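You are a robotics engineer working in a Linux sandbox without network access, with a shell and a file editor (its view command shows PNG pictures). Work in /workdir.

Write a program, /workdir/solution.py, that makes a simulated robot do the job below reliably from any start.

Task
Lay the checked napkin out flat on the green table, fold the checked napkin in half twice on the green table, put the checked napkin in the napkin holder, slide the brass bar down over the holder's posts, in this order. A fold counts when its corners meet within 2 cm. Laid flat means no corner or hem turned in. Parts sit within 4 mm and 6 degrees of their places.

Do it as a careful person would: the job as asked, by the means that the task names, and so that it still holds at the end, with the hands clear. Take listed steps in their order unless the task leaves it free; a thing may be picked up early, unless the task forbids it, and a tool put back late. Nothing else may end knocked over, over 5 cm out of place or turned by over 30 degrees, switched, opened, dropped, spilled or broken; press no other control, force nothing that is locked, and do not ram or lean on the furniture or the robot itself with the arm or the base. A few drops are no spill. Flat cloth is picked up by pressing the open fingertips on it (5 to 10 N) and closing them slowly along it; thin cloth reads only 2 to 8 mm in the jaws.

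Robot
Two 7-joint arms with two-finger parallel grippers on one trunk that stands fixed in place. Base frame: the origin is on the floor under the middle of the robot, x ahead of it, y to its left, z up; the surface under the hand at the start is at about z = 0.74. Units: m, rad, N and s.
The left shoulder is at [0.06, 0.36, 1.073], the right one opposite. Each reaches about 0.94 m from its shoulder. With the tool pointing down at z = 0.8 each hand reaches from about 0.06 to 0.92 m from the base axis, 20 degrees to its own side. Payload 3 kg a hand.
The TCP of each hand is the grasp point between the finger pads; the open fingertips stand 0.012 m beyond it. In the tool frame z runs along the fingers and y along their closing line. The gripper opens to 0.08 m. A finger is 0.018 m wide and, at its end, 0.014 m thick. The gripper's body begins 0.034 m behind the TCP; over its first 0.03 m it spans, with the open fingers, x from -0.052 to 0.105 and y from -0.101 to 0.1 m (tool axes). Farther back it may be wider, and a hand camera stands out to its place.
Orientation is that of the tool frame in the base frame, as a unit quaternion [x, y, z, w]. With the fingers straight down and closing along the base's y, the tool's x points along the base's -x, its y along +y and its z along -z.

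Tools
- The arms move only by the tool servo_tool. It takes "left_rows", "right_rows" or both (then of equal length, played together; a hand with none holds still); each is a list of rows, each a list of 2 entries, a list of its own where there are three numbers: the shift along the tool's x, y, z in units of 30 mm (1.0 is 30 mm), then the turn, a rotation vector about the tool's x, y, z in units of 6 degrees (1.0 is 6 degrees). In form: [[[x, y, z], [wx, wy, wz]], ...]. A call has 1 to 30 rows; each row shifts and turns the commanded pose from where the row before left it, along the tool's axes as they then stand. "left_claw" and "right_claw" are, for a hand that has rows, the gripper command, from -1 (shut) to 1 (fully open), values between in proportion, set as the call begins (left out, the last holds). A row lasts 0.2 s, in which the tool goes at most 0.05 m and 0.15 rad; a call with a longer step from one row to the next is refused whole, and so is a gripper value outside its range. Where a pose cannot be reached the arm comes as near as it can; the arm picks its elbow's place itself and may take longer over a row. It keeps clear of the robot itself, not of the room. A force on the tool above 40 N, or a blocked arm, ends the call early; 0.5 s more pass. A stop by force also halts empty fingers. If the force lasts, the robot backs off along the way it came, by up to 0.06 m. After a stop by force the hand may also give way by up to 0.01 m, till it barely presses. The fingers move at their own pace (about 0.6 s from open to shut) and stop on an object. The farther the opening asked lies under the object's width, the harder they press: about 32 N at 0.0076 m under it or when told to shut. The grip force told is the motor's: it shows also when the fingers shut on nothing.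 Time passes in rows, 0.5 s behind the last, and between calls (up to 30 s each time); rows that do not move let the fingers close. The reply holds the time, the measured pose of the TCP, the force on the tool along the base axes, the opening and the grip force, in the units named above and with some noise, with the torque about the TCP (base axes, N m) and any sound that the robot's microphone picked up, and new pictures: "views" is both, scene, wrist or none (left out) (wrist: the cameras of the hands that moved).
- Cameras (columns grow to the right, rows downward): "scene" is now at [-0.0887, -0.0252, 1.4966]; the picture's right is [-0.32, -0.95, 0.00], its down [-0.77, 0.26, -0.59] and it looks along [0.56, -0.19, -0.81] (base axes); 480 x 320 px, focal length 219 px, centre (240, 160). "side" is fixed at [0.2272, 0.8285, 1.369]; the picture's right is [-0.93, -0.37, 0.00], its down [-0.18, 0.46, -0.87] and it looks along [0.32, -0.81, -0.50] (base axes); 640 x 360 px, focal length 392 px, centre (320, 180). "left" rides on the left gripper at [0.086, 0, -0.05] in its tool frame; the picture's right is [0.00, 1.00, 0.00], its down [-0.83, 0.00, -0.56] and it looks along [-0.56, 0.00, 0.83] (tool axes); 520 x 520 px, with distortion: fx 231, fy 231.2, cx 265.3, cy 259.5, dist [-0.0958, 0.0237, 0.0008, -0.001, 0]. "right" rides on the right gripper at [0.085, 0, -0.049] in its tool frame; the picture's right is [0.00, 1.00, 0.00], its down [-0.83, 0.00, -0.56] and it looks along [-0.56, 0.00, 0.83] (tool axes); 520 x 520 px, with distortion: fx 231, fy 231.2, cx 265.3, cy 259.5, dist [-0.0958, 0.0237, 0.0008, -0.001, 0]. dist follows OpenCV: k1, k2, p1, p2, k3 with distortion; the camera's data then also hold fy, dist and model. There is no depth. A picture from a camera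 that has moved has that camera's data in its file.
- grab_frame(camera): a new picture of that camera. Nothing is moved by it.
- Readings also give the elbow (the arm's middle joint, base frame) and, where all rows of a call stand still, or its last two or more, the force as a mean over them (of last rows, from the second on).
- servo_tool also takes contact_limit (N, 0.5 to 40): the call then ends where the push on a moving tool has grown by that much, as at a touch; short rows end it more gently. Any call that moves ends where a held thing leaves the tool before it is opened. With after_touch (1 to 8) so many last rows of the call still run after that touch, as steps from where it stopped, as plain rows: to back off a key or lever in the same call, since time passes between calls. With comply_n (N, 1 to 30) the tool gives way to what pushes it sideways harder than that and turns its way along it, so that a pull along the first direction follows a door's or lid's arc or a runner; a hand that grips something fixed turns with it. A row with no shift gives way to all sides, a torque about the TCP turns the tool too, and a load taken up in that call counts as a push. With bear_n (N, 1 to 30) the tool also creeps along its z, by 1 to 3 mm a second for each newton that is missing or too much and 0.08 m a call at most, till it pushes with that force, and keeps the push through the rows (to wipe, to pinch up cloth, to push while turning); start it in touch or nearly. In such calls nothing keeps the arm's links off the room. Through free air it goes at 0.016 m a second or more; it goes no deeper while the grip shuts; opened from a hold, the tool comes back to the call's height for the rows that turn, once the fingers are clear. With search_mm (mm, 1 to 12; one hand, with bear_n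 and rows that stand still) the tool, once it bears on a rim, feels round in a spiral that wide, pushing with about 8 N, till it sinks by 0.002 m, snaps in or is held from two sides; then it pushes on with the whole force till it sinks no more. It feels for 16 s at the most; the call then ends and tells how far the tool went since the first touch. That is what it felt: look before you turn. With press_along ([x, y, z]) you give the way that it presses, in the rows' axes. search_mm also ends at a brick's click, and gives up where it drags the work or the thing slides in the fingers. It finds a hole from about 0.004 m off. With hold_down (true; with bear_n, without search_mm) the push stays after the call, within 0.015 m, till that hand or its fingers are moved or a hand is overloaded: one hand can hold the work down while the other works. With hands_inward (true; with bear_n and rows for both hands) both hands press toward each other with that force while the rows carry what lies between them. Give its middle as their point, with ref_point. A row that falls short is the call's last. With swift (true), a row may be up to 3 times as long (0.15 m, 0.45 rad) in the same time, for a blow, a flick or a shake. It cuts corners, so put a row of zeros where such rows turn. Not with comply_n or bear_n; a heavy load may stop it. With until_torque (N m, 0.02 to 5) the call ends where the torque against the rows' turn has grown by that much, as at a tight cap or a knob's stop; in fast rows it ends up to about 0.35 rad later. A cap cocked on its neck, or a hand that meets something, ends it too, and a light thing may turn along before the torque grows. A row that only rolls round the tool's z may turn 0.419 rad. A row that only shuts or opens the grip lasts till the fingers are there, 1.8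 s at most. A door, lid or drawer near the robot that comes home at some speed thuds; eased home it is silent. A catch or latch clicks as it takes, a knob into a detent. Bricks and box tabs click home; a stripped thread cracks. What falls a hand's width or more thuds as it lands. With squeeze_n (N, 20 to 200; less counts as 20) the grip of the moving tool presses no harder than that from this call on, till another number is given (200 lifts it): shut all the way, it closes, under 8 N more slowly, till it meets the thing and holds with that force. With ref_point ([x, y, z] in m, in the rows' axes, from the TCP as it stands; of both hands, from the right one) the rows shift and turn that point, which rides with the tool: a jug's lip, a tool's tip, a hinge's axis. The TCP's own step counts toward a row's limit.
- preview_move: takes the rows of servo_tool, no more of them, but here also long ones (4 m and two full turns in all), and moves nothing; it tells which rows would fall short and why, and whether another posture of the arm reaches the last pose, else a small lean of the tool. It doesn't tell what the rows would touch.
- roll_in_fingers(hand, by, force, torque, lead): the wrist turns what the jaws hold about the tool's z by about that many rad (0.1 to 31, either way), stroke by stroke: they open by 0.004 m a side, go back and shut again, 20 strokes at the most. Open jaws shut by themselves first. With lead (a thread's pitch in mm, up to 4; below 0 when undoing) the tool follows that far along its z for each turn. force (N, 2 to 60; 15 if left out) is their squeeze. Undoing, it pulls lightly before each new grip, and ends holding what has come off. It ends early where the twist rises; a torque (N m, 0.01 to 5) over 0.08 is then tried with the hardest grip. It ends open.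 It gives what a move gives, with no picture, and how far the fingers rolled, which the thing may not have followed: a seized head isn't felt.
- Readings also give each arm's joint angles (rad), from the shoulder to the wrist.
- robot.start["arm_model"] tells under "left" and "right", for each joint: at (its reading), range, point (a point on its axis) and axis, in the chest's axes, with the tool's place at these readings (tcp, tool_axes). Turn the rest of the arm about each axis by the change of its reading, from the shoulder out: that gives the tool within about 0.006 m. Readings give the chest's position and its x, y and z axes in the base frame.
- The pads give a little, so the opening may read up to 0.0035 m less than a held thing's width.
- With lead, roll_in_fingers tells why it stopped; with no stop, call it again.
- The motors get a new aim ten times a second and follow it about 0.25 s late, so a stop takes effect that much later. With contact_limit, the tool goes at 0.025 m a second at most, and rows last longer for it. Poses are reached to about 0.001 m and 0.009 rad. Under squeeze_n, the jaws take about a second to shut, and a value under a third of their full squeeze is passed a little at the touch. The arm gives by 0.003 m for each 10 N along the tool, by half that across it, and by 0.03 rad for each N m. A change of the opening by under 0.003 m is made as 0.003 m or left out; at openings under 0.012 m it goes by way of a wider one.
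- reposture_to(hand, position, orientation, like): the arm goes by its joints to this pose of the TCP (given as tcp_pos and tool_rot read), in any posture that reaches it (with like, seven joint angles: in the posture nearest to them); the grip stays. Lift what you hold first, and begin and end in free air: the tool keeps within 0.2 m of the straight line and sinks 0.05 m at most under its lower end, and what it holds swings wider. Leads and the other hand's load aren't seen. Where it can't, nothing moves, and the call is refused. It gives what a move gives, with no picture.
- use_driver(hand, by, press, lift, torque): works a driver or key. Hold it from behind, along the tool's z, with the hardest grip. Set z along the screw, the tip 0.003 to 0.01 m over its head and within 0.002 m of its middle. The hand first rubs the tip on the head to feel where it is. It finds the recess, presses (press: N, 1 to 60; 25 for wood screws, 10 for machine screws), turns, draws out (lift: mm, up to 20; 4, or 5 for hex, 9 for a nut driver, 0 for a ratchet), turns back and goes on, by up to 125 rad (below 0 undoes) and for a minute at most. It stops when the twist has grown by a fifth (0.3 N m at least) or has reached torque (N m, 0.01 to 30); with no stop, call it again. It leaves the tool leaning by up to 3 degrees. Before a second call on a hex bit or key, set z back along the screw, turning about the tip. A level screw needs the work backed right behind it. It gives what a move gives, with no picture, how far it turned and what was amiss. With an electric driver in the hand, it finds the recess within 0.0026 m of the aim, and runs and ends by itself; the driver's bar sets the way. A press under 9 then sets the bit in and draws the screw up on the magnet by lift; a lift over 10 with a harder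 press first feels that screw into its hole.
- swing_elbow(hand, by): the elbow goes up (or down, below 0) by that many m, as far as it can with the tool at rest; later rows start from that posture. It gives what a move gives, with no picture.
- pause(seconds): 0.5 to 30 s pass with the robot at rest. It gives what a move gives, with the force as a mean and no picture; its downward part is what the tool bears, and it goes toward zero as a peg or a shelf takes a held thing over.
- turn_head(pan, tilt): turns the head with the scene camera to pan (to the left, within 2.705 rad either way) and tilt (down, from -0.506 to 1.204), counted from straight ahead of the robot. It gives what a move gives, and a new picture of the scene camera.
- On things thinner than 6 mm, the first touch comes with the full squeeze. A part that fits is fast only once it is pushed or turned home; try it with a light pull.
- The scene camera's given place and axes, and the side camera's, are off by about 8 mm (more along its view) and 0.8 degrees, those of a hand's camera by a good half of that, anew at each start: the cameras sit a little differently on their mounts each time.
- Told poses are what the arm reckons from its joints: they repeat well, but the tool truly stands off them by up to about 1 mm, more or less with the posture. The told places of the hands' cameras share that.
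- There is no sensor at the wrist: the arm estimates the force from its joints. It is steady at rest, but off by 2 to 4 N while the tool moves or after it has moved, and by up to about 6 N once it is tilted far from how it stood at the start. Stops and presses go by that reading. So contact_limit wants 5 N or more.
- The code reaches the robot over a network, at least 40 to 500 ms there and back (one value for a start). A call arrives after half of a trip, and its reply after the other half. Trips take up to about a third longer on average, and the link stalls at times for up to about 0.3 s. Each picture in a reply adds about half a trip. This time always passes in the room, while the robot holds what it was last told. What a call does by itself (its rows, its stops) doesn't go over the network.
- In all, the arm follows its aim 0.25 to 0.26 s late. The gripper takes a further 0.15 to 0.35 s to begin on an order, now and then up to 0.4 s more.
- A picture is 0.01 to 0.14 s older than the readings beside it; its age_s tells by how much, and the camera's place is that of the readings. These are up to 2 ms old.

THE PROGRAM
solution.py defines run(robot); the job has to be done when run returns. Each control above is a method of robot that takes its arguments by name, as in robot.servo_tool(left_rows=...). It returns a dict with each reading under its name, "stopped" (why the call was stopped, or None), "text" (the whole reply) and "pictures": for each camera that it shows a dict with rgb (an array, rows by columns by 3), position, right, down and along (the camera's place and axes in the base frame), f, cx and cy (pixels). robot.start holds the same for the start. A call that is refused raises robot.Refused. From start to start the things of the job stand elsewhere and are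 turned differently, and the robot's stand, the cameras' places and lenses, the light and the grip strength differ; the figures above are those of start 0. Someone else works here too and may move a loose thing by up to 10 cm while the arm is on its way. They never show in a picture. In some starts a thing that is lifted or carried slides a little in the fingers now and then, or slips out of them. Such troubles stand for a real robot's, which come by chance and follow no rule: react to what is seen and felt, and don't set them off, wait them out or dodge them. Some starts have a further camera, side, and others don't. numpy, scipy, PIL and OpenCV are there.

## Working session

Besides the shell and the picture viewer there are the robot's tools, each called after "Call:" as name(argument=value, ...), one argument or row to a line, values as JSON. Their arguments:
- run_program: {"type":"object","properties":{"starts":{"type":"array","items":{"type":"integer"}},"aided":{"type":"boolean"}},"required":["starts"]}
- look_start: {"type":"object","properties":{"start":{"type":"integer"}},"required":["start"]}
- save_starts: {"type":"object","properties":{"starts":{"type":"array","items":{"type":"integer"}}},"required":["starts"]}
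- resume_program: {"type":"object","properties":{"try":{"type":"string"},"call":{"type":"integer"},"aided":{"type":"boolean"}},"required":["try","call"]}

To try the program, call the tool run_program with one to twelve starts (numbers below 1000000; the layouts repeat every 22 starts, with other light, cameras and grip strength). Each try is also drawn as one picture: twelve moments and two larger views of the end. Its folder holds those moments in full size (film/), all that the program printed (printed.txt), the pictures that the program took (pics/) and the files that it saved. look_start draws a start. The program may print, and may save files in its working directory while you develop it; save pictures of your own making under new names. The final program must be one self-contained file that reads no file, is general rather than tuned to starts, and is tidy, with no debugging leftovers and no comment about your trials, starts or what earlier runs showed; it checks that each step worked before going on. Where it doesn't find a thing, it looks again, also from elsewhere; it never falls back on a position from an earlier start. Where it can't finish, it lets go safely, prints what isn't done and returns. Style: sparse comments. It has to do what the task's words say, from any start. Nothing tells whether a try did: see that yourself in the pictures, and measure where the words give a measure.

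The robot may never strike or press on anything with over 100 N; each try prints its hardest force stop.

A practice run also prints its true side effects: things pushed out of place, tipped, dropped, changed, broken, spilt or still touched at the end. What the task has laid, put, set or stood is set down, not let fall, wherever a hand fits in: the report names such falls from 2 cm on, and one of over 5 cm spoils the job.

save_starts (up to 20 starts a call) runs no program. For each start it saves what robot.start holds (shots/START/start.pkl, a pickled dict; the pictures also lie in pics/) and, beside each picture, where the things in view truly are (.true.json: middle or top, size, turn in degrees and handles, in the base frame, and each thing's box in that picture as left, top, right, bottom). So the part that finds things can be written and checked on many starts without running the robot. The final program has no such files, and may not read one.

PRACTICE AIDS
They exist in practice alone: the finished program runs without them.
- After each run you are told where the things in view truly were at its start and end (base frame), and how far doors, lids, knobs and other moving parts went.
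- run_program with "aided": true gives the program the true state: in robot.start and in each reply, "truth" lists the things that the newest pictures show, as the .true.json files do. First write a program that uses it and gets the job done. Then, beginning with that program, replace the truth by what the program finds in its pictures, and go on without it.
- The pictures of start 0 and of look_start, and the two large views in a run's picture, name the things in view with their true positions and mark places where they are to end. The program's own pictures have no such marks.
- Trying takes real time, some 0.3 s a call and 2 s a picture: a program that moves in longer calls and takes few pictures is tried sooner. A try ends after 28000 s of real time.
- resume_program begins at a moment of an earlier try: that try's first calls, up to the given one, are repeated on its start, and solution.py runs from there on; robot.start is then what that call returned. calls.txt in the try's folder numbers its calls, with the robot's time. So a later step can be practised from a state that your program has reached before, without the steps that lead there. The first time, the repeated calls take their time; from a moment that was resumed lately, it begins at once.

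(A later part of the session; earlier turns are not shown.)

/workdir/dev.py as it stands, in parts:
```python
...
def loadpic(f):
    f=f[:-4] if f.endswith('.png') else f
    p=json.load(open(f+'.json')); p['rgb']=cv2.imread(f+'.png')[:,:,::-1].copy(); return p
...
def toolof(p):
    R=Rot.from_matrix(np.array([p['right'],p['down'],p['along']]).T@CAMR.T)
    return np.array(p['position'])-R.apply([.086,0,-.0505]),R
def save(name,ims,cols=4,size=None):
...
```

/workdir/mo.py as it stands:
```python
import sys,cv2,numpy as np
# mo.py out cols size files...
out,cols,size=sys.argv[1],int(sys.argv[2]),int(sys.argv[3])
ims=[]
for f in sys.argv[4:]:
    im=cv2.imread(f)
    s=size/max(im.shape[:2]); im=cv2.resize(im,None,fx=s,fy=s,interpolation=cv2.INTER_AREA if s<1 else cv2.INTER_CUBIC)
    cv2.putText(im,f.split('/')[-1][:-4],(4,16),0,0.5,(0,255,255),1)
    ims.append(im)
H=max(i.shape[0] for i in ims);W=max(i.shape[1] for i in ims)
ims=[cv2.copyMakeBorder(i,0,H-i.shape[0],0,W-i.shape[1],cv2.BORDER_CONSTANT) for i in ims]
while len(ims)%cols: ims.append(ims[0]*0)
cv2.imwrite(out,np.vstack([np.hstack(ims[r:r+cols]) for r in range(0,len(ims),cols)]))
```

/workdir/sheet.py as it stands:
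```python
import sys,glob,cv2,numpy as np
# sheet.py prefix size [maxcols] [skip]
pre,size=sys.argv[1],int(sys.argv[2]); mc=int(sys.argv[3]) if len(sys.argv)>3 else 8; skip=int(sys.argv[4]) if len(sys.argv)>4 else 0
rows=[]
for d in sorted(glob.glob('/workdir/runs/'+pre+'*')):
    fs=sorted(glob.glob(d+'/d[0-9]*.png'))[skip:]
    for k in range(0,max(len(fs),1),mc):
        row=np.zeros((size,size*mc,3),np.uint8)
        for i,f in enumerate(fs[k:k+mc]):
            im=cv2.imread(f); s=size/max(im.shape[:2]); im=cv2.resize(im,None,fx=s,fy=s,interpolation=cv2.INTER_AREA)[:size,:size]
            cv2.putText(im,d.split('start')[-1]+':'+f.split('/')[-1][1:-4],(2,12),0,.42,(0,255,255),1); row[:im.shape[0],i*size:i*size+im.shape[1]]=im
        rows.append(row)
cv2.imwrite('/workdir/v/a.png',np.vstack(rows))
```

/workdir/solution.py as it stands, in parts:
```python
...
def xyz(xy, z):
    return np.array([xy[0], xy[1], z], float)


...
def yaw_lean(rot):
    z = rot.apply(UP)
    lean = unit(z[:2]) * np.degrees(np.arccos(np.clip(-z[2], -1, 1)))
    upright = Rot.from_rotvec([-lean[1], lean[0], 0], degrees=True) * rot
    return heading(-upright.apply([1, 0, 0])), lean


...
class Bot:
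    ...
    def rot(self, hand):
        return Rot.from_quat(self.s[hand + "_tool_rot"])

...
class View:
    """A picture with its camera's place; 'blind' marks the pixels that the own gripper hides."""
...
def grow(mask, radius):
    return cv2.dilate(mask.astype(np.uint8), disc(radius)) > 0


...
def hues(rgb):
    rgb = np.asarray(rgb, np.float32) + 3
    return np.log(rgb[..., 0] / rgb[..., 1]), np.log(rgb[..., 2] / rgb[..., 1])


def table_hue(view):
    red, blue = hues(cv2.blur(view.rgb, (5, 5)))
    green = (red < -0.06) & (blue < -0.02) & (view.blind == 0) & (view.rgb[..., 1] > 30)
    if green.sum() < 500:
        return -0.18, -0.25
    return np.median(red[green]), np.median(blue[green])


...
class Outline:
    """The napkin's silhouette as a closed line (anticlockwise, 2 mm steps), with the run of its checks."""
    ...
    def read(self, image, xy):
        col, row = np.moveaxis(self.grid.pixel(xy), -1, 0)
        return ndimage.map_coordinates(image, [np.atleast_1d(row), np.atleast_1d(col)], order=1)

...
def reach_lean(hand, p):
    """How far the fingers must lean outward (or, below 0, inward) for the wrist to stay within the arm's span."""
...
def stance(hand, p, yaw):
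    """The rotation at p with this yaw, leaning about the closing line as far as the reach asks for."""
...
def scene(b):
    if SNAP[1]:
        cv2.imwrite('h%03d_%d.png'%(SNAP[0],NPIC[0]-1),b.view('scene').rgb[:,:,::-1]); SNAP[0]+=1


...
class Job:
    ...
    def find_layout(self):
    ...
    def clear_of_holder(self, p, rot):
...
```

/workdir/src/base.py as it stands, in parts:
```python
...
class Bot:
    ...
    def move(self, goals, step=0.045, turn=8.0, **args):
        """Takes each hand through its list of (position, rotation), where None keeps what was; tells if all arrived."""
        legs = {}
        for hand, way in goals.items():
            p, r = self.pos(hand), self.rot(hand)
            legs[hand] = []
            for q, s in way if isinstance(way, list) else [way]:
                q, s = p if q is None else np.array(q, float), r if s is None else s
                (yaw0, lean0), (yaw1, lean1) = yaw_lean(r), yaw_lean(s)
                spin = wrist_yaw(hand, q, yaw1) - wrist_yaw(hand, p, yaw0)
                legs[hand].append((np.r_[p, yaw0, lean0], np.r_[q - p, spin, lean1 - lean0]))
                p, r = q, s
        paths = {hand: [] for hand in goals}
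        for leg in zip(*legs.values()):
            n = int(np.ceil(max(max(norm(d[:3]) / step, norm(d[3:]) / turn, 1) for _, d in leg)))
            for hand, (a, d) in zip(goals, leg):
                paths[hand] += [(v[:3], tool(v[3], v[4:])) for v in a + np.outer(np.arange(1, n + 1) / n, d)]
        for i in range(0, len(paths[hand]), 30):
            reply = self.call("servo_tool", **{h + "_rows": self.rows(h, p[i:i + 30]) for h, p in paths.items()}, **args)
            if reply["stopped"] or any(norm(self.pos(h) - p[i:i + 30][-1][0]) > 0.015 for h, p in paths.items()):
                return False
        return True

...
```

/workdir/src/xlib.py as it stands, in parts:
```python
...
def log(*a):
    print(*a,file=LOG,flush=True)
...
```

Call:
run_program(
  starts=[0,1,2,3,5,7,9,11,14,16,18,20],
  aided=true,
)

```text
start 0: the program ran to its end; ended at 141 s after 90 calls; force stops 0; side effects: none; picture: runs/010_start0/film.png
truly, at the start (base frame, m): checked napkin middle [0.598, -0.769, 0.763], its own corners [[0.69, -0.733, 0.741], [0.639, -0.831, 0.746], [0.643, -0.822, 0.763], [0.462, -0.673, 0.743]], 22% lying open; green table top [0.646, -0.3, 0.74], turned -90.0 degrees; napkin holder top [0.492, -0.02, 0.756], turned -90.0 degrees; brass bar middle [0.327, -0.02, 0.757], turned -90.0 degrees; napkin holder middle [0.492, -0.02, 0.784], turned -90.0 degrees; slim maple board middle [0.455, -0.02, 0.745], turned -90.0 degrees
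truly, at the end (base frame, m): checked napkin middle [0.502, -0.488, 0.747], its own corners [[0.508, -0.492, 0.741], [0.535, -0.619, 0.746], [0.542, -0.411, 0.773], [0.408, -0.29, 0.741]], 50% lying open; green table top [0.646, -0.3, 0.74], turned -90.0 degrees; napkin holder top [0.492, -0.02, 0.756], turned -90.0 degrees; brass bar middle [0.327, -0.02, 0.757], turned -90.0 degrees; napkin holder middle [0.492, -0.02, 0.784], turned -90.0 degrees; slim maple board middle [0.455, -0.02, 0.745], turned -90.0 degrees

start 1: the program ran to its end; ended at 170 s after 99 calls; force stops 0; side effects: none; picture: runs/010_start1/film.png
truly, at the start (base frame, m): checked napkin middle [0.519, -0.756, 0.76], its own corners [[0.61, -0.705, 0.741], [0.564, -0.824, 0.752], [0.56, -0.811, 0.757], [0.453, -0.69, 0.741]], 25% lying open; green table top [0.596, -0.35, 0.74], turned -90.0 degrees; napkin holder top [0.442, -0.07, 0.756], turned -90.0 degrees; brass bar middle [0.277, -0.07, 0.757], turned -90.0 degrees; napkin holder middle [0.442, -0.07, 0.784], turned -90.0 degrees; slim maple board middle [0.405, -0.07, 0.745], turned -90.0 degrees
truly, at the end (base frame, m): checked napkin middle [0.387, -0.449, 0.752], its own corners [[0.494, -0.46, 0.741], [0.378, -0.577, 0.743], [0.285, -0.315, 0.741], [0.361, -0.341, 0.74]], 36% lying open; green table top [0.596, -0.35, 0.74], turned -90.0 degrees; napkin holder top [0.442, -0.07, 0.756], turned -90.0 degrees; brass bar middle [0.277, -0.07, 0.757], turned -90.0 degrees; napkin holder middle [0.442, -0.07, 0.784], turned -90.0 degrees; slim maple board middle [0.405, -0.07, 0.745], turned -90.0 degrees

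start 2: the program ran to its end; ended at 174 s after 91 calls; force stops 0; side effects: none; picture: runs/010_start2/film.png
truly, at the start (base frame, m): checked napkin middle [0.547, -0.731, 0.76], its own corners [[0.65, -0.701, 0.741], [0.567, -0.777, 0.741], [0.573, -0.781, 0.778], [0.492, -0.62, 0.741]], 26% lying open; green table top [0.596, -0.3, 0.74], turned -90.0 degrees; napkin holder top [0.442, -0.02, 0.756], turned -90.0 degrees; brass bar middle [0.277, -0.02, 0.757], turned -90.0 degrees; napkin holder middle [0.442, -0.02, 0.784], turned -90.0 degrees; slim maple board middle [0.405, -0.02, 0.745], turned -90.0 degrees
truly, at the end (base frame, m): checked napkin middle [0.431, -0.508, 0.747], its own corners [[0.414, -0.446, 0.745], [0.495, -0.643, 0.747], [0.282, -0.467, 0.741], [0.457, -0.327, 0.741]], 42% lying open; green table top [0.596, -0.3, 0.74], turned -90.0 degrees; napkin holder top [0.442, -0.02, 0.756], turned -90.0 degrees; brass bar middle [0.277, -0.02, 0.757], turned -90.0 degrees; napkin holder middle [0.442, -0.02, 0.784], turned -90.0 degrees; slim maple board middle [0.405, -0.02, 0.745], turned -90.0 degrees

start 3: the program ran to its end; ended at 168 s after 92 calls; force stops 0; side effects: none; picture: runs/010_start3/film.png
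truly, at the start (base frame, m): checked napkin middle [0.598, -0.76, 0.76], its own corners [[0.698, -0.708, 0.741], [0.639, -0.82, 0.741], [0.624, -0.823, 0.756], [0.471, -0.656, 0.741]], 29% lying open; green table top [0.596, -0.3, 0.74], turned -90.0 degrees; napkin holder top [0.442, -0.02, 0.756], turned -90.0 degrees; brass bar middle [0.277, -0.02, 0.757], turned -90.0 degrees; napkin holder middle [0.442, -0.02, 0.784], turned -90.0 degrees; slim maple board middle [0.405, -0.02, 0.745], turned -90.0 degrees
truly, at the end (base frame, m): checked napkin middle [0.48, -0.529, 0.754], its own corners [[0.43, -0.384, 0.741], [0.422, -0.425, 0.741], [0.445, -0.49, 0.755], [0.429, -0.645, 0.753]], 27% lying open; green table top [0.596, -0.3, 0.74], turned -90.0 degrees; napkin holder top [0.442, -0.02, 0.756], turned -90.0 degrees; brass bar middle [0.277, -0.02, 0.757], turned -90.0 degrees; napkin holder middle [0.442, -0.02, 0.784], turned -90.0 degrees; slim maple board middle [0.405, -0.02, 0.745], turned -90.0 degrees

start 5: the program ran to its end; ended at 160 s after 96 calls; force stops 1, the hardest at 40 N; side effects: none; picture: runs/010_start5/film.png
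truly, at the start (base frame, m): checked napkin middle [0.522, -0.798, 0.762], its own corners [[0.618, -0.765, 0.741], [0.561, -0.866, 0.741], [0.542, -0.876, 0.783], [0.425, -0.684, 0.741]], 27% lying open; green table top [0.596, -0.35, 0.74], turned -90.0 degrees; napkin holder top [0.442, -0.07, 0.756], turned -90.0 degrees; brass bar middle [0.277, -0.07, 0.757], turned -90.0 degrees; napkin holder middle [0.442, -0.07, 0.784], turned -90.0 degrees; slim maple board middle [0.405, -0.07, 0.745], turned -90.0 degrees
truly, at the end (base frame, m): checked napkin middle [0.454, -0.555, 0.748], its own corners [[0.404, -0.528, 0.746], [0.506, -0.334, 0.741], [0.291, -0.513, 0.741], [0.479, -0.704, 0.747]], 58% lying open; green table top [0.596, -0.35, 0.74], turned -90.0 degrees; napkin holder top [0.442, -0.07, 0.756], turned -90.0 degrees; brass bar middle [0.277, -0.07, 0.757], turned -90.0 degrees; napkin holder middle [0.442, -0.07, 0.784], turned -90.0 degrees; slim maple board middle [0.405, -0.07, 0.745], turned -90.0 degrees

start 7: the program ran to its end; ended at 211 s after 114 calls; force stops 0; side effects: none; picture: runs/010_start7/film.png
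truly, at the start (base frame, m): checked napkin middle [0.591, -0.734, 0.761], its own corners [[0.691, -0.693, 0.741], [0.62, -0.771, 0.74], [0.615, -0.762, 0.786], [0.457, -0.628, 0.741]], 29% lying open; green table top [0.596, -0.3, 0.74], turned -90.0 degrees; napkin holder top [0.442, -0.02, 0.756], turned -90.0 degrees; brass bar middle [0.267, 0.074, 0.757], turned -103.0 degrees; napkin holder middle [0.442, -0.02, 0.784], turned -90.0 degrees; slim maple board middle [0.405, -0.02, 0.745], turned -90.0 degrees
truly, at the end (base frame, m): checked napkin middle [0.435, -0.462, 0.75], its own corners [[0.533, -0.446, 0.741], [0.436, -0.272, 0.741], [0.416, -0.387, 0.741], [0.484, -0.681, 0.741]], 44% lying open; green table top [0.596, -0.3, 0.74], turned -90.0 degrees; napkin holder top [0.442, -0.02, 0.756], turned -90.0 degrees; brass bar middle [0.267, 0.074, 0.757], turned -103.0 degrees; napkin holder middle [0.442, -0.02, 0.784], turned -90.0 degrees; slim maple board middle [0.405, -0.02, 0.745], turned -90.0 degrees

start 9: the program ran to its end; ended at 191 s after 100 calls; force stops 0; side effects: none; picture: runs/010_start9/film.png
truly, at the start (base frame, m): checked napkin middle [0.631, -0.789, 0.763], its own corners [[0.723, -0.776, 0.747], [0.648, -0.866, 0.741], [0.667, -0.858, 0.761], [0.587, -0.676, 0.741]], 21% lying open; green table top [0.596, -0.35, 0.74], turned -90.0 degrees; napkin holder top [0.442, -0.07, 0.756], turned -90.0 degrees; brass bar middle [0.277, -0.07, 0.757], turned -90.0 degrees; napkin holder middle [0.442, -0.07, 0.784], turned -90.0 degrees; slim maple board middle [0.405, -0.07, 0.745], turned -90.0 degrees
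truly, at the end (base frame, m): checked napkin middle [0.437, -0.539, 0.754], its own corners [[0.462, -0.484, 0.741], [0.357, -0.353, 0.741], [0.501, -0.461, 0.741], [0.478, -0.738, 0.741]], 37% lying open; green table top [0.596, -0.35, 0.74], turned -90.0 degrees; napkin holder top [0.442, -0.07, 0.756], turned -90.0 degrees; brass bar middle [0.277, -0.07, 0.757], turned -90.0 degrees; napkin holder middle [0.442, -0.07, 0.784], turned -90.0 degrees; slim maple board middle [0.405, -0.07, 0.745], turned -90.0 degrees

start 11: the program ran to its end; ended at 223 s after 110 calls; force stops 0; side effects: none; picture: runs/010_start11/film.png
truly, at the start (base frame, m): checked napkin middle [0.56, -0.775, 0.759], its own corners [[0.645, -0.724, 0.741], [0.623, -0.835, 0.761], [0.604, -0.877, 0.741], [0.488, -0.697, 0.741]], 27% lying open; green table top [0.596, -0.35, 0.74], turned -90.0 degrees; napkin holder top [0.442, -0.07, 0.756], turned -90.0 degrees; brass bar middle [0.277, -0.07, 0.757], turned -90.0 degrees; napkin holder middle [0.442, -0.07, 0.784], turned -90.0 degrees; slim maple board middle [0.405, -0.07, 0.745], turned -90.0 degrees
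truly, at the end (base frame, m): checked napkin middle [0.481, -0.473, 0.742], its own corners [[0.694, -0.557, 0.741], [0.55, -0.255, 0.741], [0.365, -0.356, 0.741], [0.389, -0.664, 0.757]], 85% lying open; green table top [0.596, -0.35, 0.74], turned -90.0 degrees; napkin holder top [0.442, -0.07, 0.756], turned -90.0 degrees; brass bar middle [0.277, -0.07, 0.757], turned -90.0 degrees; napkin holder middle [0.442, -0.07, 0.784], turned -90.0 degrees; slim maple board middle [0.405, -0.07, 0.745], turned -90.0 degrees

start 14: the program ran to its end; ended at 207 s after 106 calls; force stops 0; side effects: none; picture: runs/010_start14/film.png
truly, at the start (base frame, m): checked napkin middle [0.552, -0.694, 0.764], its own corners [[0.648, -0.698, 0.741], [0.555, -0.765, 0.742], [0.533, -0.778, 0.76], [0.522, -0.577, 0.741]], 29% lying open; green table top [0.646, -0.3, 0.74], turned -90.0 degrees; napkin holder top [0.492, -0.02, 0.756], turned -90.0 degrees; brass bar middle [0.322, 0.056, 0.757], turned -104.0 degrees; napkin holder middle [0.492, -0.02, 0.784], turned -90.0 degrees; slim maple board middle [0.455, -0.02, 0.745], turned -90.0 degrees
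truly, at the end (base frame, m): checked napkin middle [0.475, -0.471, 0.746], its own corners [[0.411, -0.409, 0.743], [0.476, -0.631, 0.743], [0.549, -0.458, 0.741], [0.436, -0.251, 0.756]], 69% lying open; green table top [0.646, -0.3, 0.74], turned -90.0 degrees; napkin holder top [0.492, -0.02, 0.756], turned -90.0 degrees; brass bar middle [0.322, 0.056, 0.757], turned -104.0 degrees; napkin holder middle [0.492, -0.02, 0.784], turned -90.0 degrees; slim maple board middle [0.455, -0.02, 0.745], turned -90.0 degrees

start 16: the program ran to its end; ended at 186 s after 98 calls; force stops 0; side effects: none; picture: runs/010_start16/film.png
truly, at the start (base frame, m): checked napkin middle [0.564, -0.756, 0.763], its own corners [[0.65, -0.679, 0.748], [0.62, -0.808, 0.742], [0.639, -0.786, 0.76], [0.477, -0.66, 0.741]], 22% lying open; green table top [0.596, -0.35, 0.74], turned -90.0 degrees; napkin holder top [0.442, -0.07, 0.756], turned -90.0 degrees; brass bar middle [0.276, 0.016, 0.757], turned -98.0 degrees; napkin holder middle [0.442, -0.07, 0.784], turned -90.0 degrees; slim maple board middle [0.405, -0.07, 0.745], turned -90.0 degrees
truly, at the end (base frame, m): checked napkin middle [0.433, -0.512, 0.749], its own corners [[0.459, -0.632, 0.741], [0.342, -0.527, 0.741], [0.318, -0.329, 0.741], [0.575, -0.467, 0.743]], 40% lying open; green table top [0.596, -0.35, 0.74], turned -90.0 degrees; napkin holder top [0.442, -0.07, 0.756], turned -90.0 degrees; brass bar middle [0.276, 0.016, 0.757], turned -98.0 degrees; napkin holder middle [0.442, -0.07, 0.784], turned -90.0 degrees; slim maple board middle [0.405, -0.07, 0.745], turned -90.0 degrees

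start 18: the program ran to its end; ended at 208 s after 106 calls; force stops 0; side effects: check napkin is still touched; picture: runs/010_start18/film.png
truly, at the start (base frame, m): checked napkin middle [0.545, -0.715, 0.764], its own corners [[0.604, -0.633, 0.741], [0.605, -0.749, 0.742], [0.565, -0.757, 0.748], [0.413, -0.642, 0.741]], 27% lying open; green table top [0.596, -0.3, 0.74], turned -90.0 degrees; napkin holder top [0.442, -0.02, 0.756], turned -90.0 degrees; brass bar middle [0.277, -0.02, 0.757], turned -90.0 degrees; napkin holder middle [0.442, -0.02, 0.784], turned -90.0 degrees; slim maple board middle [0.405, -0.02, 0.745], turned -90.0 degrees
truly, at the end (base frame, m): checked napkin middle [0.233, -0.5, 0.75], its own corners [[0.177, -0.353, 0.748], [0.236, -0.398, 0.741], [0.327, -0.634, 0.741], [0.279, -0.591, 0.741]], 31% lying open; green table top [0.596, -0.3, 0.74], turned -90.0 degrees; napkin holder top [0.442, -0.02, 0.756], turned -90.0 degrees; brass bar middle [0.277, -0.02, 0.757], turned -90.0 degrees; napkin holder middle [0.442, -0.02, 0.784], turned -90.0 degrees; slim maple board middle [0.405, -0.02, 0.745], turned -90.0 degrees

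start 20: the program ran to its end; ended at 181 s after 93 calls; force stops 0; side effects: none; picture: runs/010_start20/film.png
truly, at the start (base frame, m): checked napkin middle [0.613, -0.717, 0.764], its own corners [[0.687, -0.67, 0.741], [0.647, -0.777, 0.741], [0.598, -0.821, 0.782], [0.528, -0.636, 0.741]], 23% lying open; green table top [0.646, -0.3, 0.74], turned -90.0 degrees; napkin holder top [0.492, -0.02, 0.756], turned -90.0 degrees; brass bar middle [0.327, -0.02, 0.757], turned -90.0 degrees; napkin holder middle [0.492, -0.02, 0.784], turned -90.0 degrees; slim maple board middle [0.455, -0.02, 0.745], turned -90.0 degrees
truly, at the end (base frame, m): checked napkin middle [0.526, -0.524, 0.745], its own corners [[0.546, -0.425, 0.741], [0.472, -0.328, 0.741], [0.46, -0.46, 0.75], [0.58, -0.584, 0.755]], 52% lying open; green table top [0.646, -0.3, 0.74], turned -90.0 degrees; napkin holder top [0.492, -0.02, 0.756], turned -90.0 degrees; brass bar middle [0.327, -0.02, 0.757], turned -90.0 degrees; napkin holder middle [0.492, -0.02, 0.784], turned -90.0 degrees; slim maple board middle [0.455, -0.02, 0.745], turned -90.0 degrees
```

```bash
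cd /workdir; python3 sheet.py 010 170 7; for d in runs/010*; do echo $d $(ls $d | grep miss | tr '\n' ' ') $(grep CAL $d/log.txt); grep -E "^(   !!)" $d/log.txt | sed -e 's/servo_tool//' -e 's/the commanded.*//' -e 's/out of reach, approached as far as the arm can//' | cut -c1-120 | head -5; done
```

```text
runs/010_start0 s000_0r_miss.png s007_2r_miss.png s011_3r_miss.png s019_5l_miss.png s020_5r_miss.png CAL 0.9895626 [0.003 0.005 0.001]
   !! 8  19.3 right hand : row 2 (row 2: joint 4 at its end (1 is at the shoulder); short by 0.031 m and 0.07 rad)
   !! 12  22.6 right hand : row 4 (row 4: the arm is stretched; short by 0.007 m and 0.0 rad)
runs/010_start1 s004_1r_miss.png CAL 0.9924341 [-0.001 0.001 -0. ]
   !! 67  113.0 left hand : row 1 (row 1: the arm would meet the other arm; short by 0.011 m and 0.0 rad)
   !! 94  164.7 right hand : row 2 (row 2: the arm would meet the robot's body; short by 0.004 m and 0.0 rad)
   !! 95  166.2 right hand : row 3 (row 3: joint 4 at its end (1 is at the shoulder); short by 0.005 m and 0.0 rad)
   !! 97  167.7 right hand : row 1 (row 1: joint 4 at its end (1 is at the shoulder); short by 0.04 m and 0.0 rad)
runs/010_start11 s001_0r_miss.png s019_4l_miss.png s020_4r_miss.png CAL 0.99556243 [-0.001 0.003 -0. ]
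runs/010_start14 s011_3l_miss.png s012_3r_miss.png s019_4l_miss.png s020_4r_miss.png s027_5l_miss.png s028_5r_miss.png CAL 0.974444 [-0.009 -0.003 -0.003]
runs/010_start16 s007_2r_miss.png CAL 0.9907068 [ 0.007 -0.001 0.002]
   !! 95  179.1 left hand : row 1 (row 1: the arm would meet the other arm; short by 0.01 m and 0.0 rad)
runs/010_start18 CAL 0.99215215 [-0.002 0.003 -0.001]
   !! 43  91.5 left hand : row 7 (row 7: the arm would meet the other arm; short by 0.015 m and 0.0 rad)
   !! 45  92.9 left hand : row 1 (row 1: the arm would meet the other arm; short by 0.021 m and 0.0 rad)
   !! 94  187.5 left hand : row 2 (row 2: the arm would meet the other arm; short by 0.008 m and 0.017 rad)
runs/010_start2 s007_2r_miss.png s011_3r_miss.png s018_4r_miss.png CAL 0.9916261 [-0.001 0.005 -0. ]
runs/010_start20 s001_0r_miss.png s008_1r_miss.png s012_2r_miss.png s016_4r_miss.png s020_5r_miss.png CAL 0.9833772 [ 0.002 -0.008 0.001]
runs/010_start3 s010_3r_miss.png s014_4r_miss.png CAL 0.9853976 [0.008 0.001 0.002]
runs/010_start5 s004_0r_miss.png s008_2r_miss.png s018_4r_miss.png CAL 0.9859605 [0.006 0.005 0.002]
   !! 29  55.7 stopped in row 1 (right hand): the force on the tool passed its limit at 40 N (the readings are from afte
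runs/010_start7 s015_3l_miss.png s016_3r_miss.png s023_4l_miss.png s024_4r_miss.png s031_5l_miss.png s032_5r_miss.png CAL 0.9914485 [0.001 0.001 0. ]
   !! 29  65.9 left hand : row 10 (row 10: the arm would meet the other arm; short by 0.008 m and 0.0 rad)
   !! 31  68.7 left hand : row 3 (row 3: the arm would meet the other arm; short by 0.014 m and 0.017 rad)
runs/010_start9 s004_0r_miss.png CAL 0.99407166 [ 0.001 -0.005 0. ]
   !! 6  15.8 right hand : row 8 (row 8: the arm is stretched; short by 0.01 m and 0.122 rad)
   !! 71  138.5 left hand : row 4 (row 4: the arm would meet the other arm; short by 0.012 m and 0.017 rad)
   !! 73  140.9 left hand : row 5 (row 5: the arm would meet the other arm; short by 0.01 m and 0.017 rad)
```

View /workdir/v/a.png

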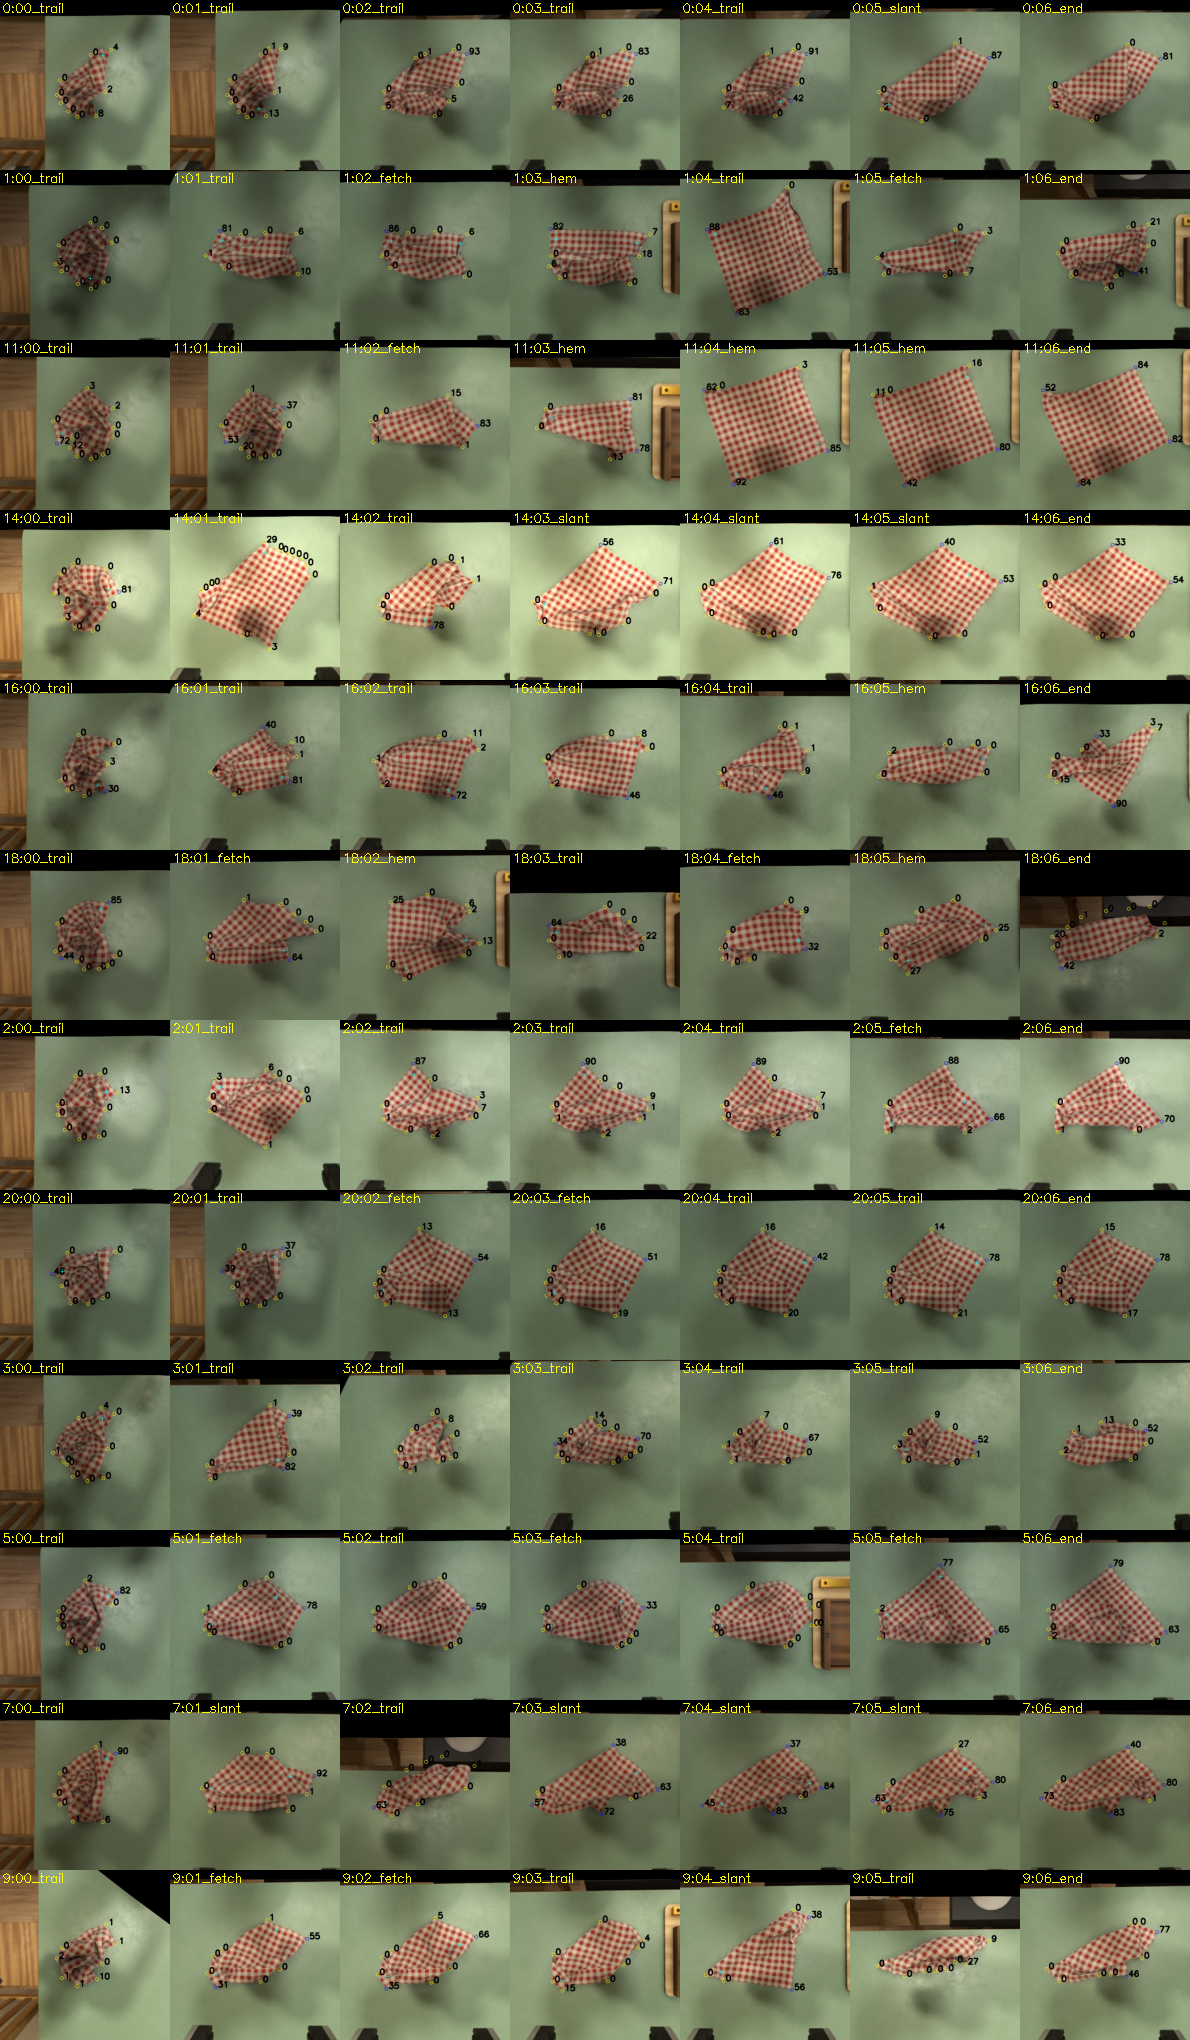

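```bash
cd /workdir; cat > pin.py <<'E'
import re,glob,sys,numpy as np
for d in sorted(glob.glob('runs/'+sys.argv[1]+'*')):
    L=[l for l in open(d+'/log.txt') if l.startswith(('bear','shut','lift'))]
    out=[]
    for b,s,l in zip(L[::3],L[1::3],L[2::3]):
        P=lambda x:re.findall(r'\| (\w) \[(.*?)\] Fz(\S+) g(\S+) (\S+)',x); T=lambda x:int(x.split()[1][1:])
        for pb,ps,pl in zip(P(b),P(s),P(l)):
            p=np.array(pb[1].split(),float)
            if p[2]<.8: out.append('%s%s r%.2f z%.0f F%.0f/%.0f %ds g%.1f/%.1f %.0fN'%('*' if float(pl[3])<.0008 else ' ',pb[0],np.hypot(p[0]-.06,p[1]-(.36 if pb[0]=='l' else -.36)),p[2]*1000-750,float(pb[2]),float(ps[2]),T(s)-T(b),1000*float(ps[3]),1000*float(pl[3]),float(ps[4])))
    print(d[9:],'|'.join(out))
E
python3 pin.py 010; python3 - <<'E'
import glob,os,re
fs=[]
for m in sorted(glob.glob('/workdir/runs/010*/s*miss.png')):
    d,n=os.path.split(m); b=glob.glob(d+'/s*_'+n.split('_')[1]+'_bear.png')
    if b and 'start7' not in d or b and '_3' in n: fs.append(b[0])
print(len(fs), [f.split('start')[1].split('/')[0] for f in fs])
os.system('python3 mo.py v/a.png 8 190 '+' '.join(fs))
E
```

```text
start0  r r0.71 z6 F4/6 2s g3.3/3.1 32N|*r r0.33 z5 F2/2 1s g0.0/0.0 25N|*r r0.33 z6 F3/3 2s g0.0/0.0 25N| r r0.48 z6 F4/5 2s g2.4/2.4 32N|*l r0.81 z5 F2/6 7s g1.5/0.0 1N|*r r0.57 z6 F4/6 7s g0.0/0.0 25N
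start1  r r0.65 z7 F4/7 3s g6.7/3.1 14N|*r r0.51 z6 F6/6 2s g0.0/0.0 18N| r r0.41 z7 F4/4 2s g1.7/1.7 24N| l r0.75 z6 F3/3 2s g1.7/1.7 24N| r r0.38 z4 F2/3 2s g2.2/2.2 24N| r r0.45 z4 F4/5 6s g2.5/2.2 4N| r r0.36 z6 F1/6 3s g2.2/2.2 23N
start11 *r r0.72 z3 F3/5 6s g1.2/0.0 1N| r r0.57 z3 F4/6 6s g3.1/2.8 13N| r r0.35 z5 F2/4 7s g4.3/4.3 13N| l r0.72 z5 F4/4 7s g1.9/1.9 44N| r r0.36 z4 F-0/1 7s g2.2/2.2 5N|*l r0.82 z7 F2/6 6s g0.0/0.0 34N|*r r0.63 z3 F2/6 6s g1.5/0.0 1N| l r0.77 z4 F3/5 2s g1.5/1.5 43N| r r0.47 z3 F1/6 2s g2.2/2.2 43N
start14  r r0.52 z4 F6/5 1s g1.3/1.3 44N| r r0.31 z6 F2/4 6s g2.6/2.0 4N| r r0.54 z4 F6/5 6s g2.3/2.3 10N|*l r0.79 z5 F1/6 6s g1.0/0.7 1N| r r0.53 z4 F6/6 6s g2.3/1.7 8N|*l r0.81 z6 F1/7 7s g0.7/0.3 1N| r r0.52 z4 F5/6 7s g2.3/2.0 6N|*l r0.79 z6 F1/6 7s g0.0/0.0 34N|*r r0.49 z5 F1/6 7s g0.0/0.0 1N
start16  r r0.66 z7 F6/6 5s g8.0/3.2 20N| r r0.47 z4 F2/6 1s g2.0/2.0 42N|*r r0.50 z5 F1/8 6s g0.0/0.0 1N| r r0.35 z6 F2/3 6s g2.2/2.2 7N| r r0.49 z6 F4/5 6s g2.0/2.0 5N| l r0.81 z6 F3/6 6s g4.0/1.8 10N| r r0.49 z5 F5/6 6s g2.2/2.2 9N
start18  r r0.48 z3 F4/5 6s g2.2/2.2 6N| r r0.43 z5 F3/5 6s g2.5/2.4 8N| l r0.75 z4 F5/6 3s g2.2/2.2 42N| r r0.52 z3 F4/5 3s g1.3/1.3 43N| r r0.36 z5 F4/4 2s g2.2/2.2 42N| r r0.39 z4 F1/4 6s g2.4/2.2 6N| l r0.72 z4 F4/5 7s g4.0/2.4 13N| r r0.49 z4 F0/6 7s g8.9/8.7 41N
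start2  r r0.52 z7 F5/6 2s g2.4/2.4 42N| r r0.48 z4 F3/5 7s g3.2/2.8 7N|*r r0.34 z6 F1/1 2s g0.0/0.0 33N|*r r0.34 z6 F2/2 2s g0.0/0.0 33N| r r0.39 z6 F2/8 2s g3.5/3.5 15N|*r r0.35 z5 F1/4 6s g1.0/0.7 1N
start20 *r r0.69 z5 F4/6 7s g1.3/0.0 1N| r r0.57 z5 F5/5 6s g2.6/2.6 8N|*r r0.39 z4 F1/4 7s g0.7/0.7 1N|*r r0.48 z5 F3/2 2s g0.0/0.0 35N|*r r0.42 z5 F2/3 3s g0.0/0.0 35N|*r r0.42 z5 F2/3 3s g0.0/0.0 35N
start3  r r0.54 z5 F1/6 6s g3.1/2.8 5N| r r0.40 z6 F2/4 6s g3.1/3.1 9N| r r0.35 z8 F5/2 3s g5.3/5.3 26N|*r r0.43 z6 F3/6 3s g0.0/0.0 20N|*r r0.43 z5 F5/8 3s g0.0/0.0 20N| r r0.52 z6 F4/7 3s g4.0/4.0 27N
start5  r r0.52 z3 F6/6 2s g2.2/2.2 34N|*r r0.35 z4 F-1/20 3s g0.4/0.3 0N|*r r0.38 z4 F1/4 6s g1.7/0.0 2N| r r0.36 z4 F2/3 6s g2.2/2.2 5N| r r0.39 z4 F2/4 5s g3.4/2.5 7N|*r r0.30 z5 F-1/2 2s g0.0/0.0 26N
start7  r r0.51 z4 F2/6 6s g2.4/2.4 5N| l r0.81 z7 F5/7 6s g2.4/2.4 4N| r r0.48 z5 F2/6 6s g2.1/2.1 7N| r r0.37 z6 F2/4 6s g2.1/2.1 14N| l r0.77 z4 F5/6 7s g1.5/1.5 33N|*r r0.52 z5 F2/6 7s g0.6/0.6 0N|*l r0.78 z5 F4/5 6s g0.0/0.0 1N| r r0.51 z5 F3/5 6s g2.1/2.1 5N| l r0.79 z5 F3/6 6s g2.1/2.1 6N|*r r0.51 z5 F3/5 6s g0.9/0.6 1N
start9  r r0.62 z5 F3/6 6s g2.2/2.0 6N|*r r0.32 z4 F-0/3 2s g0.0/0.0 22N| r r0.35 z6 F-0/5 2s g1.5/1.5 28N| r r0.49 z4 F6/6 6s g2.9/1.5 4N| l r0.80 z5 F3/6 2s g2.0/2.0 28N| r r0.52 z3 F5/5 2s g1.8/1.7 28N| r r0.44 z5 F0/6 6s g3.6/3.4 5N
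31 ['0', '0', '0', '0', '1', '11', '11', '11', '14', '14', '14', '14', '14', '14', '16', '2', '2', '2', '20', '20', '20', '20', '20', '3', '3', '5', '5', '5', '7', '7', '9']
```

View /workdir/v/a.png

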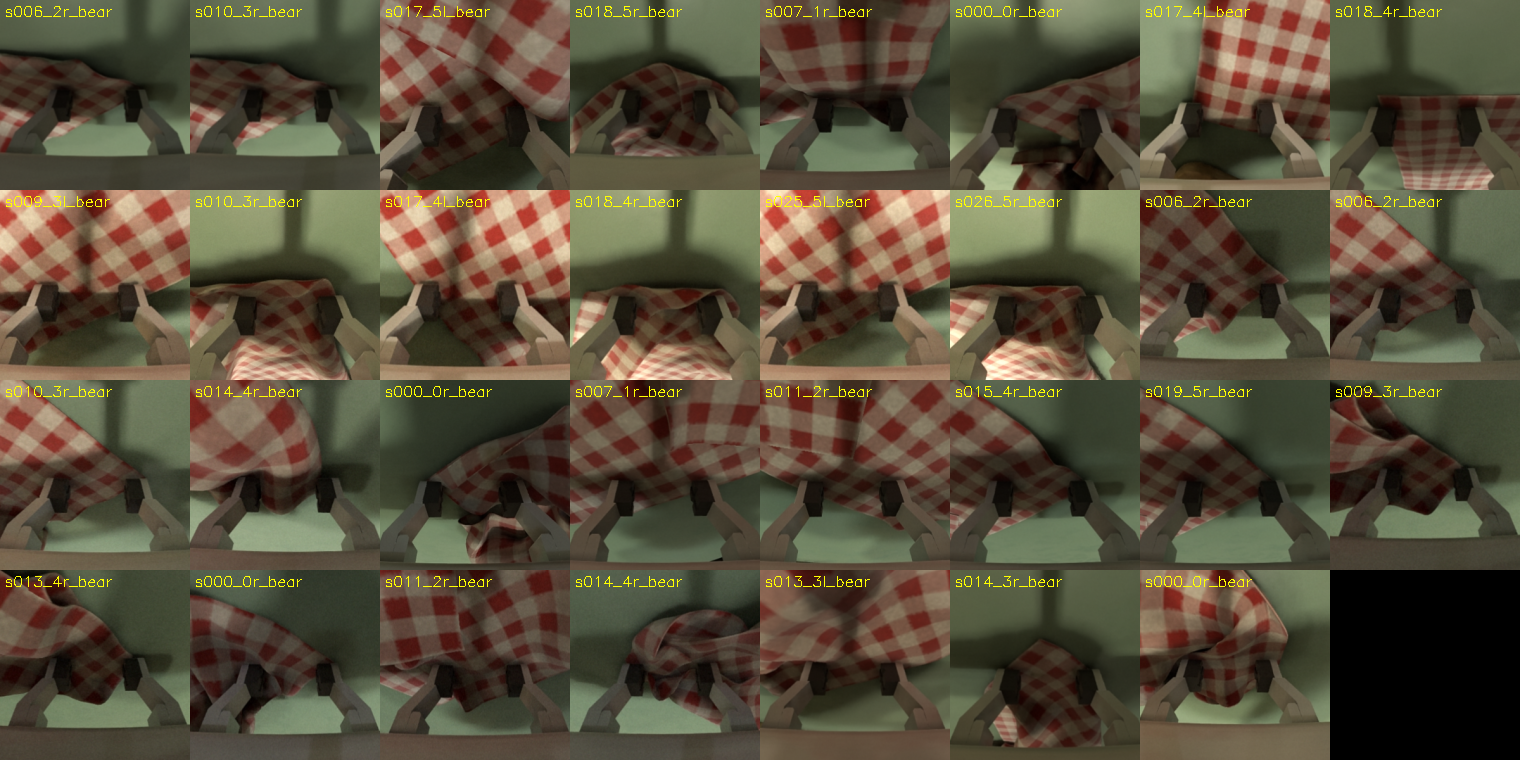

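```bash
cd /workdir; R=runs/010_start; python3 mo.py v/a.png 6 250 ${R}14/s0{09,11,17,19}* ${R}20/s00[0178]* ${R}7/s0{14,16,30,32}* ${R}11/s0{18,20}* ${R}16/s00[67]* ${R}5/s00[78]*; grep -A12 "SURVEY 4" ${R}1/log.txt | cut -c1-200 | head -4
```

```text
SURVEY 4 area 0.866 [(array([ 0.412, -0.645]), 0.88), (array([ 0.696, -0.546]), 0.83), (array([ 0.561, -0.248]), 0.53)]
flat? [0.332 0.326 0.332 0.326] [0.306 0.033 0.007 0.014] 0.8688824301240591
pair {'cost': -0.013915697372980651, 'hem': True, 'ends': [array([ 0.54 , -0.279]), array([ 0.658, -0.541])], 'body': -1.0} [False, True]
pair {'cost': 0.2967600678353197, 'hem': True, 'ends': [array([ 0.666, -0.522]), array([ 0.42 , -0.608])], 'body': -1.0} [False, False]
```

View /workdir/v/a.png

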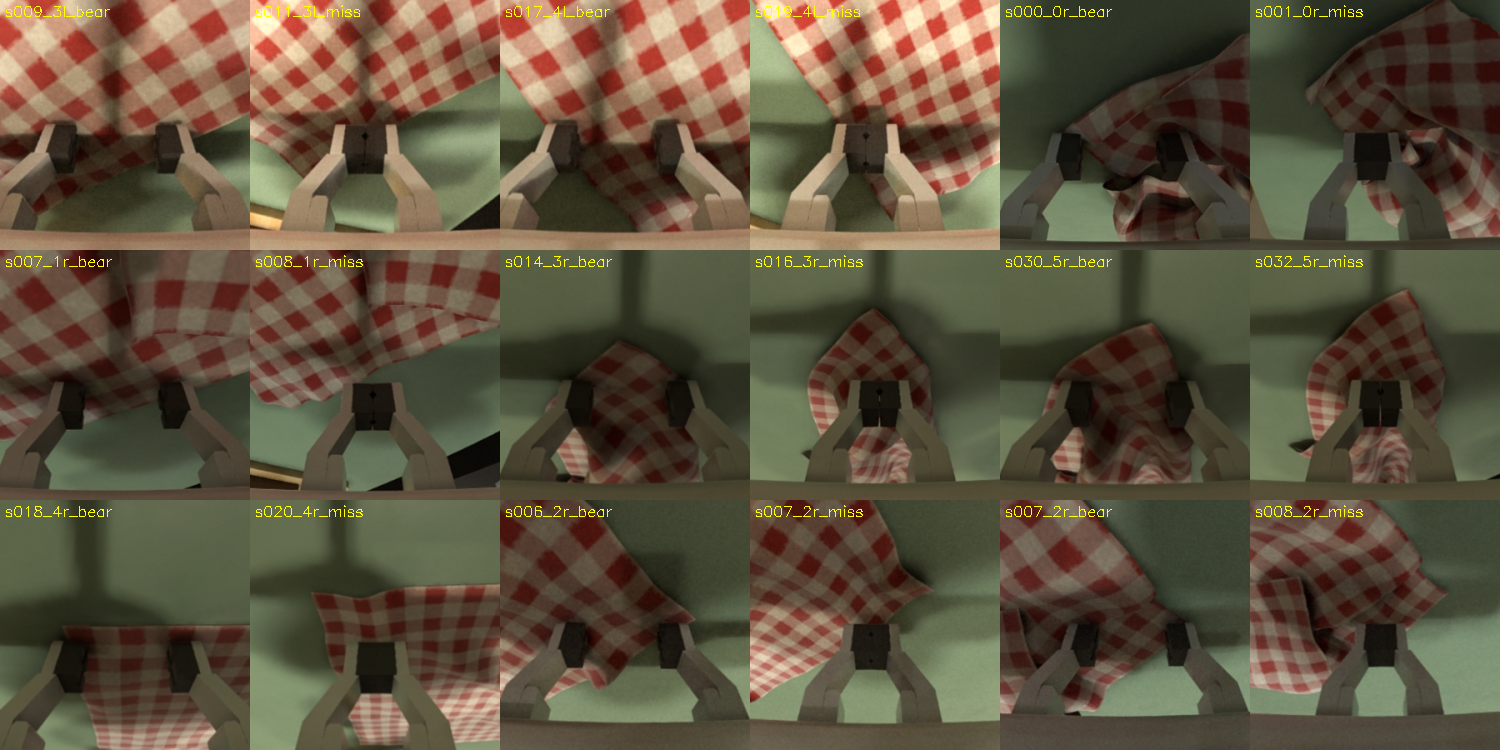

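```bash
cd /workdir; cat >> dev.py <<'E'
def surveys(run):
    out=[]
    for f in sorted(glob.glob(f'/workdir/runs/{run}/pics/*right.png'))[1:]:
        j=json.load(open(f[:-3]+'json'))
        if j['position'][2]>1.1 and abs(j['right'][1]-1)<.02: out.append(f)
    return out
def truthjob(Job,st_):
    class R: start={}
    j=Job(R); t=json.load(open(glob.glob(f'/workdir/shots/{st_%22}/pics/*scene.true.json')[0]))
    j.bot.s['truth']=t['things'] if isinstance(t,dict) else t
    j.find_layout(); return j
E
cat > t6.py <<'E'
from dev import *
os.chdir('/tmp'); exec(open('/workdir/solution.py').read()); log=lambda *a:print(*a)
j=truthjob(Job,1); e=np.array([.54,-.279]); p=xyz(e,.752)
for yaw in (-236,-66): rot=stance('left',p,yaw); print(reach_lean('left',p),yaw_lean(rot),j.clear_of_holder(p,rot),rot.apply([0,1,0]))
ims=[]
for r,k in (('010_start14',1),('010_start2',1)):
    p=loadpic(surveys(r)[k]); v=View(p,*toolof(p)); sh=Outline(v,v.p[:2],.742,size=.6); r0,b0=table_hue(v); red,blue=hues(sh.rgb)
    print(r0,b0,np.percentile(sh.rgb[sh.mask],[10,50,90],axis=0).ravel(),np.percentile(sh.rgb[grow(sh.mask,20)&~grow(sh.mask,8)],[10,50,90],axis=0).ravel())
    ims+=[sh.rgb,(red-r0)*500+50,(blue-b0)*500+100,sh.mask*255]
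save('a',ims)
E
python3 t6.py
```

```text
11 (123.99999999999997, array([ 6.159, -9.131])) False [-0.829 -0.559 -0.   ]
11 (-66.0, array([  4.59, -10.31])) False [ 0.914  0.407 -0.   ]
-0.085445195 -0.28580055 [156.495  73.143  54.109 221.906 162.5   128.631 254.344 219.668 179.766] [156.92  166.727 118.949 182.35  196.281 149.601 216.728 232.906 181.712]
-0.106768 -0.22024077 [115.125  55.859  44.727 160.109 117.084  97.859 198.981 164.75  142.534] [114.833 124.889  94.688 140.715 153.085 122.812 155.445 169.625 142.418]
```

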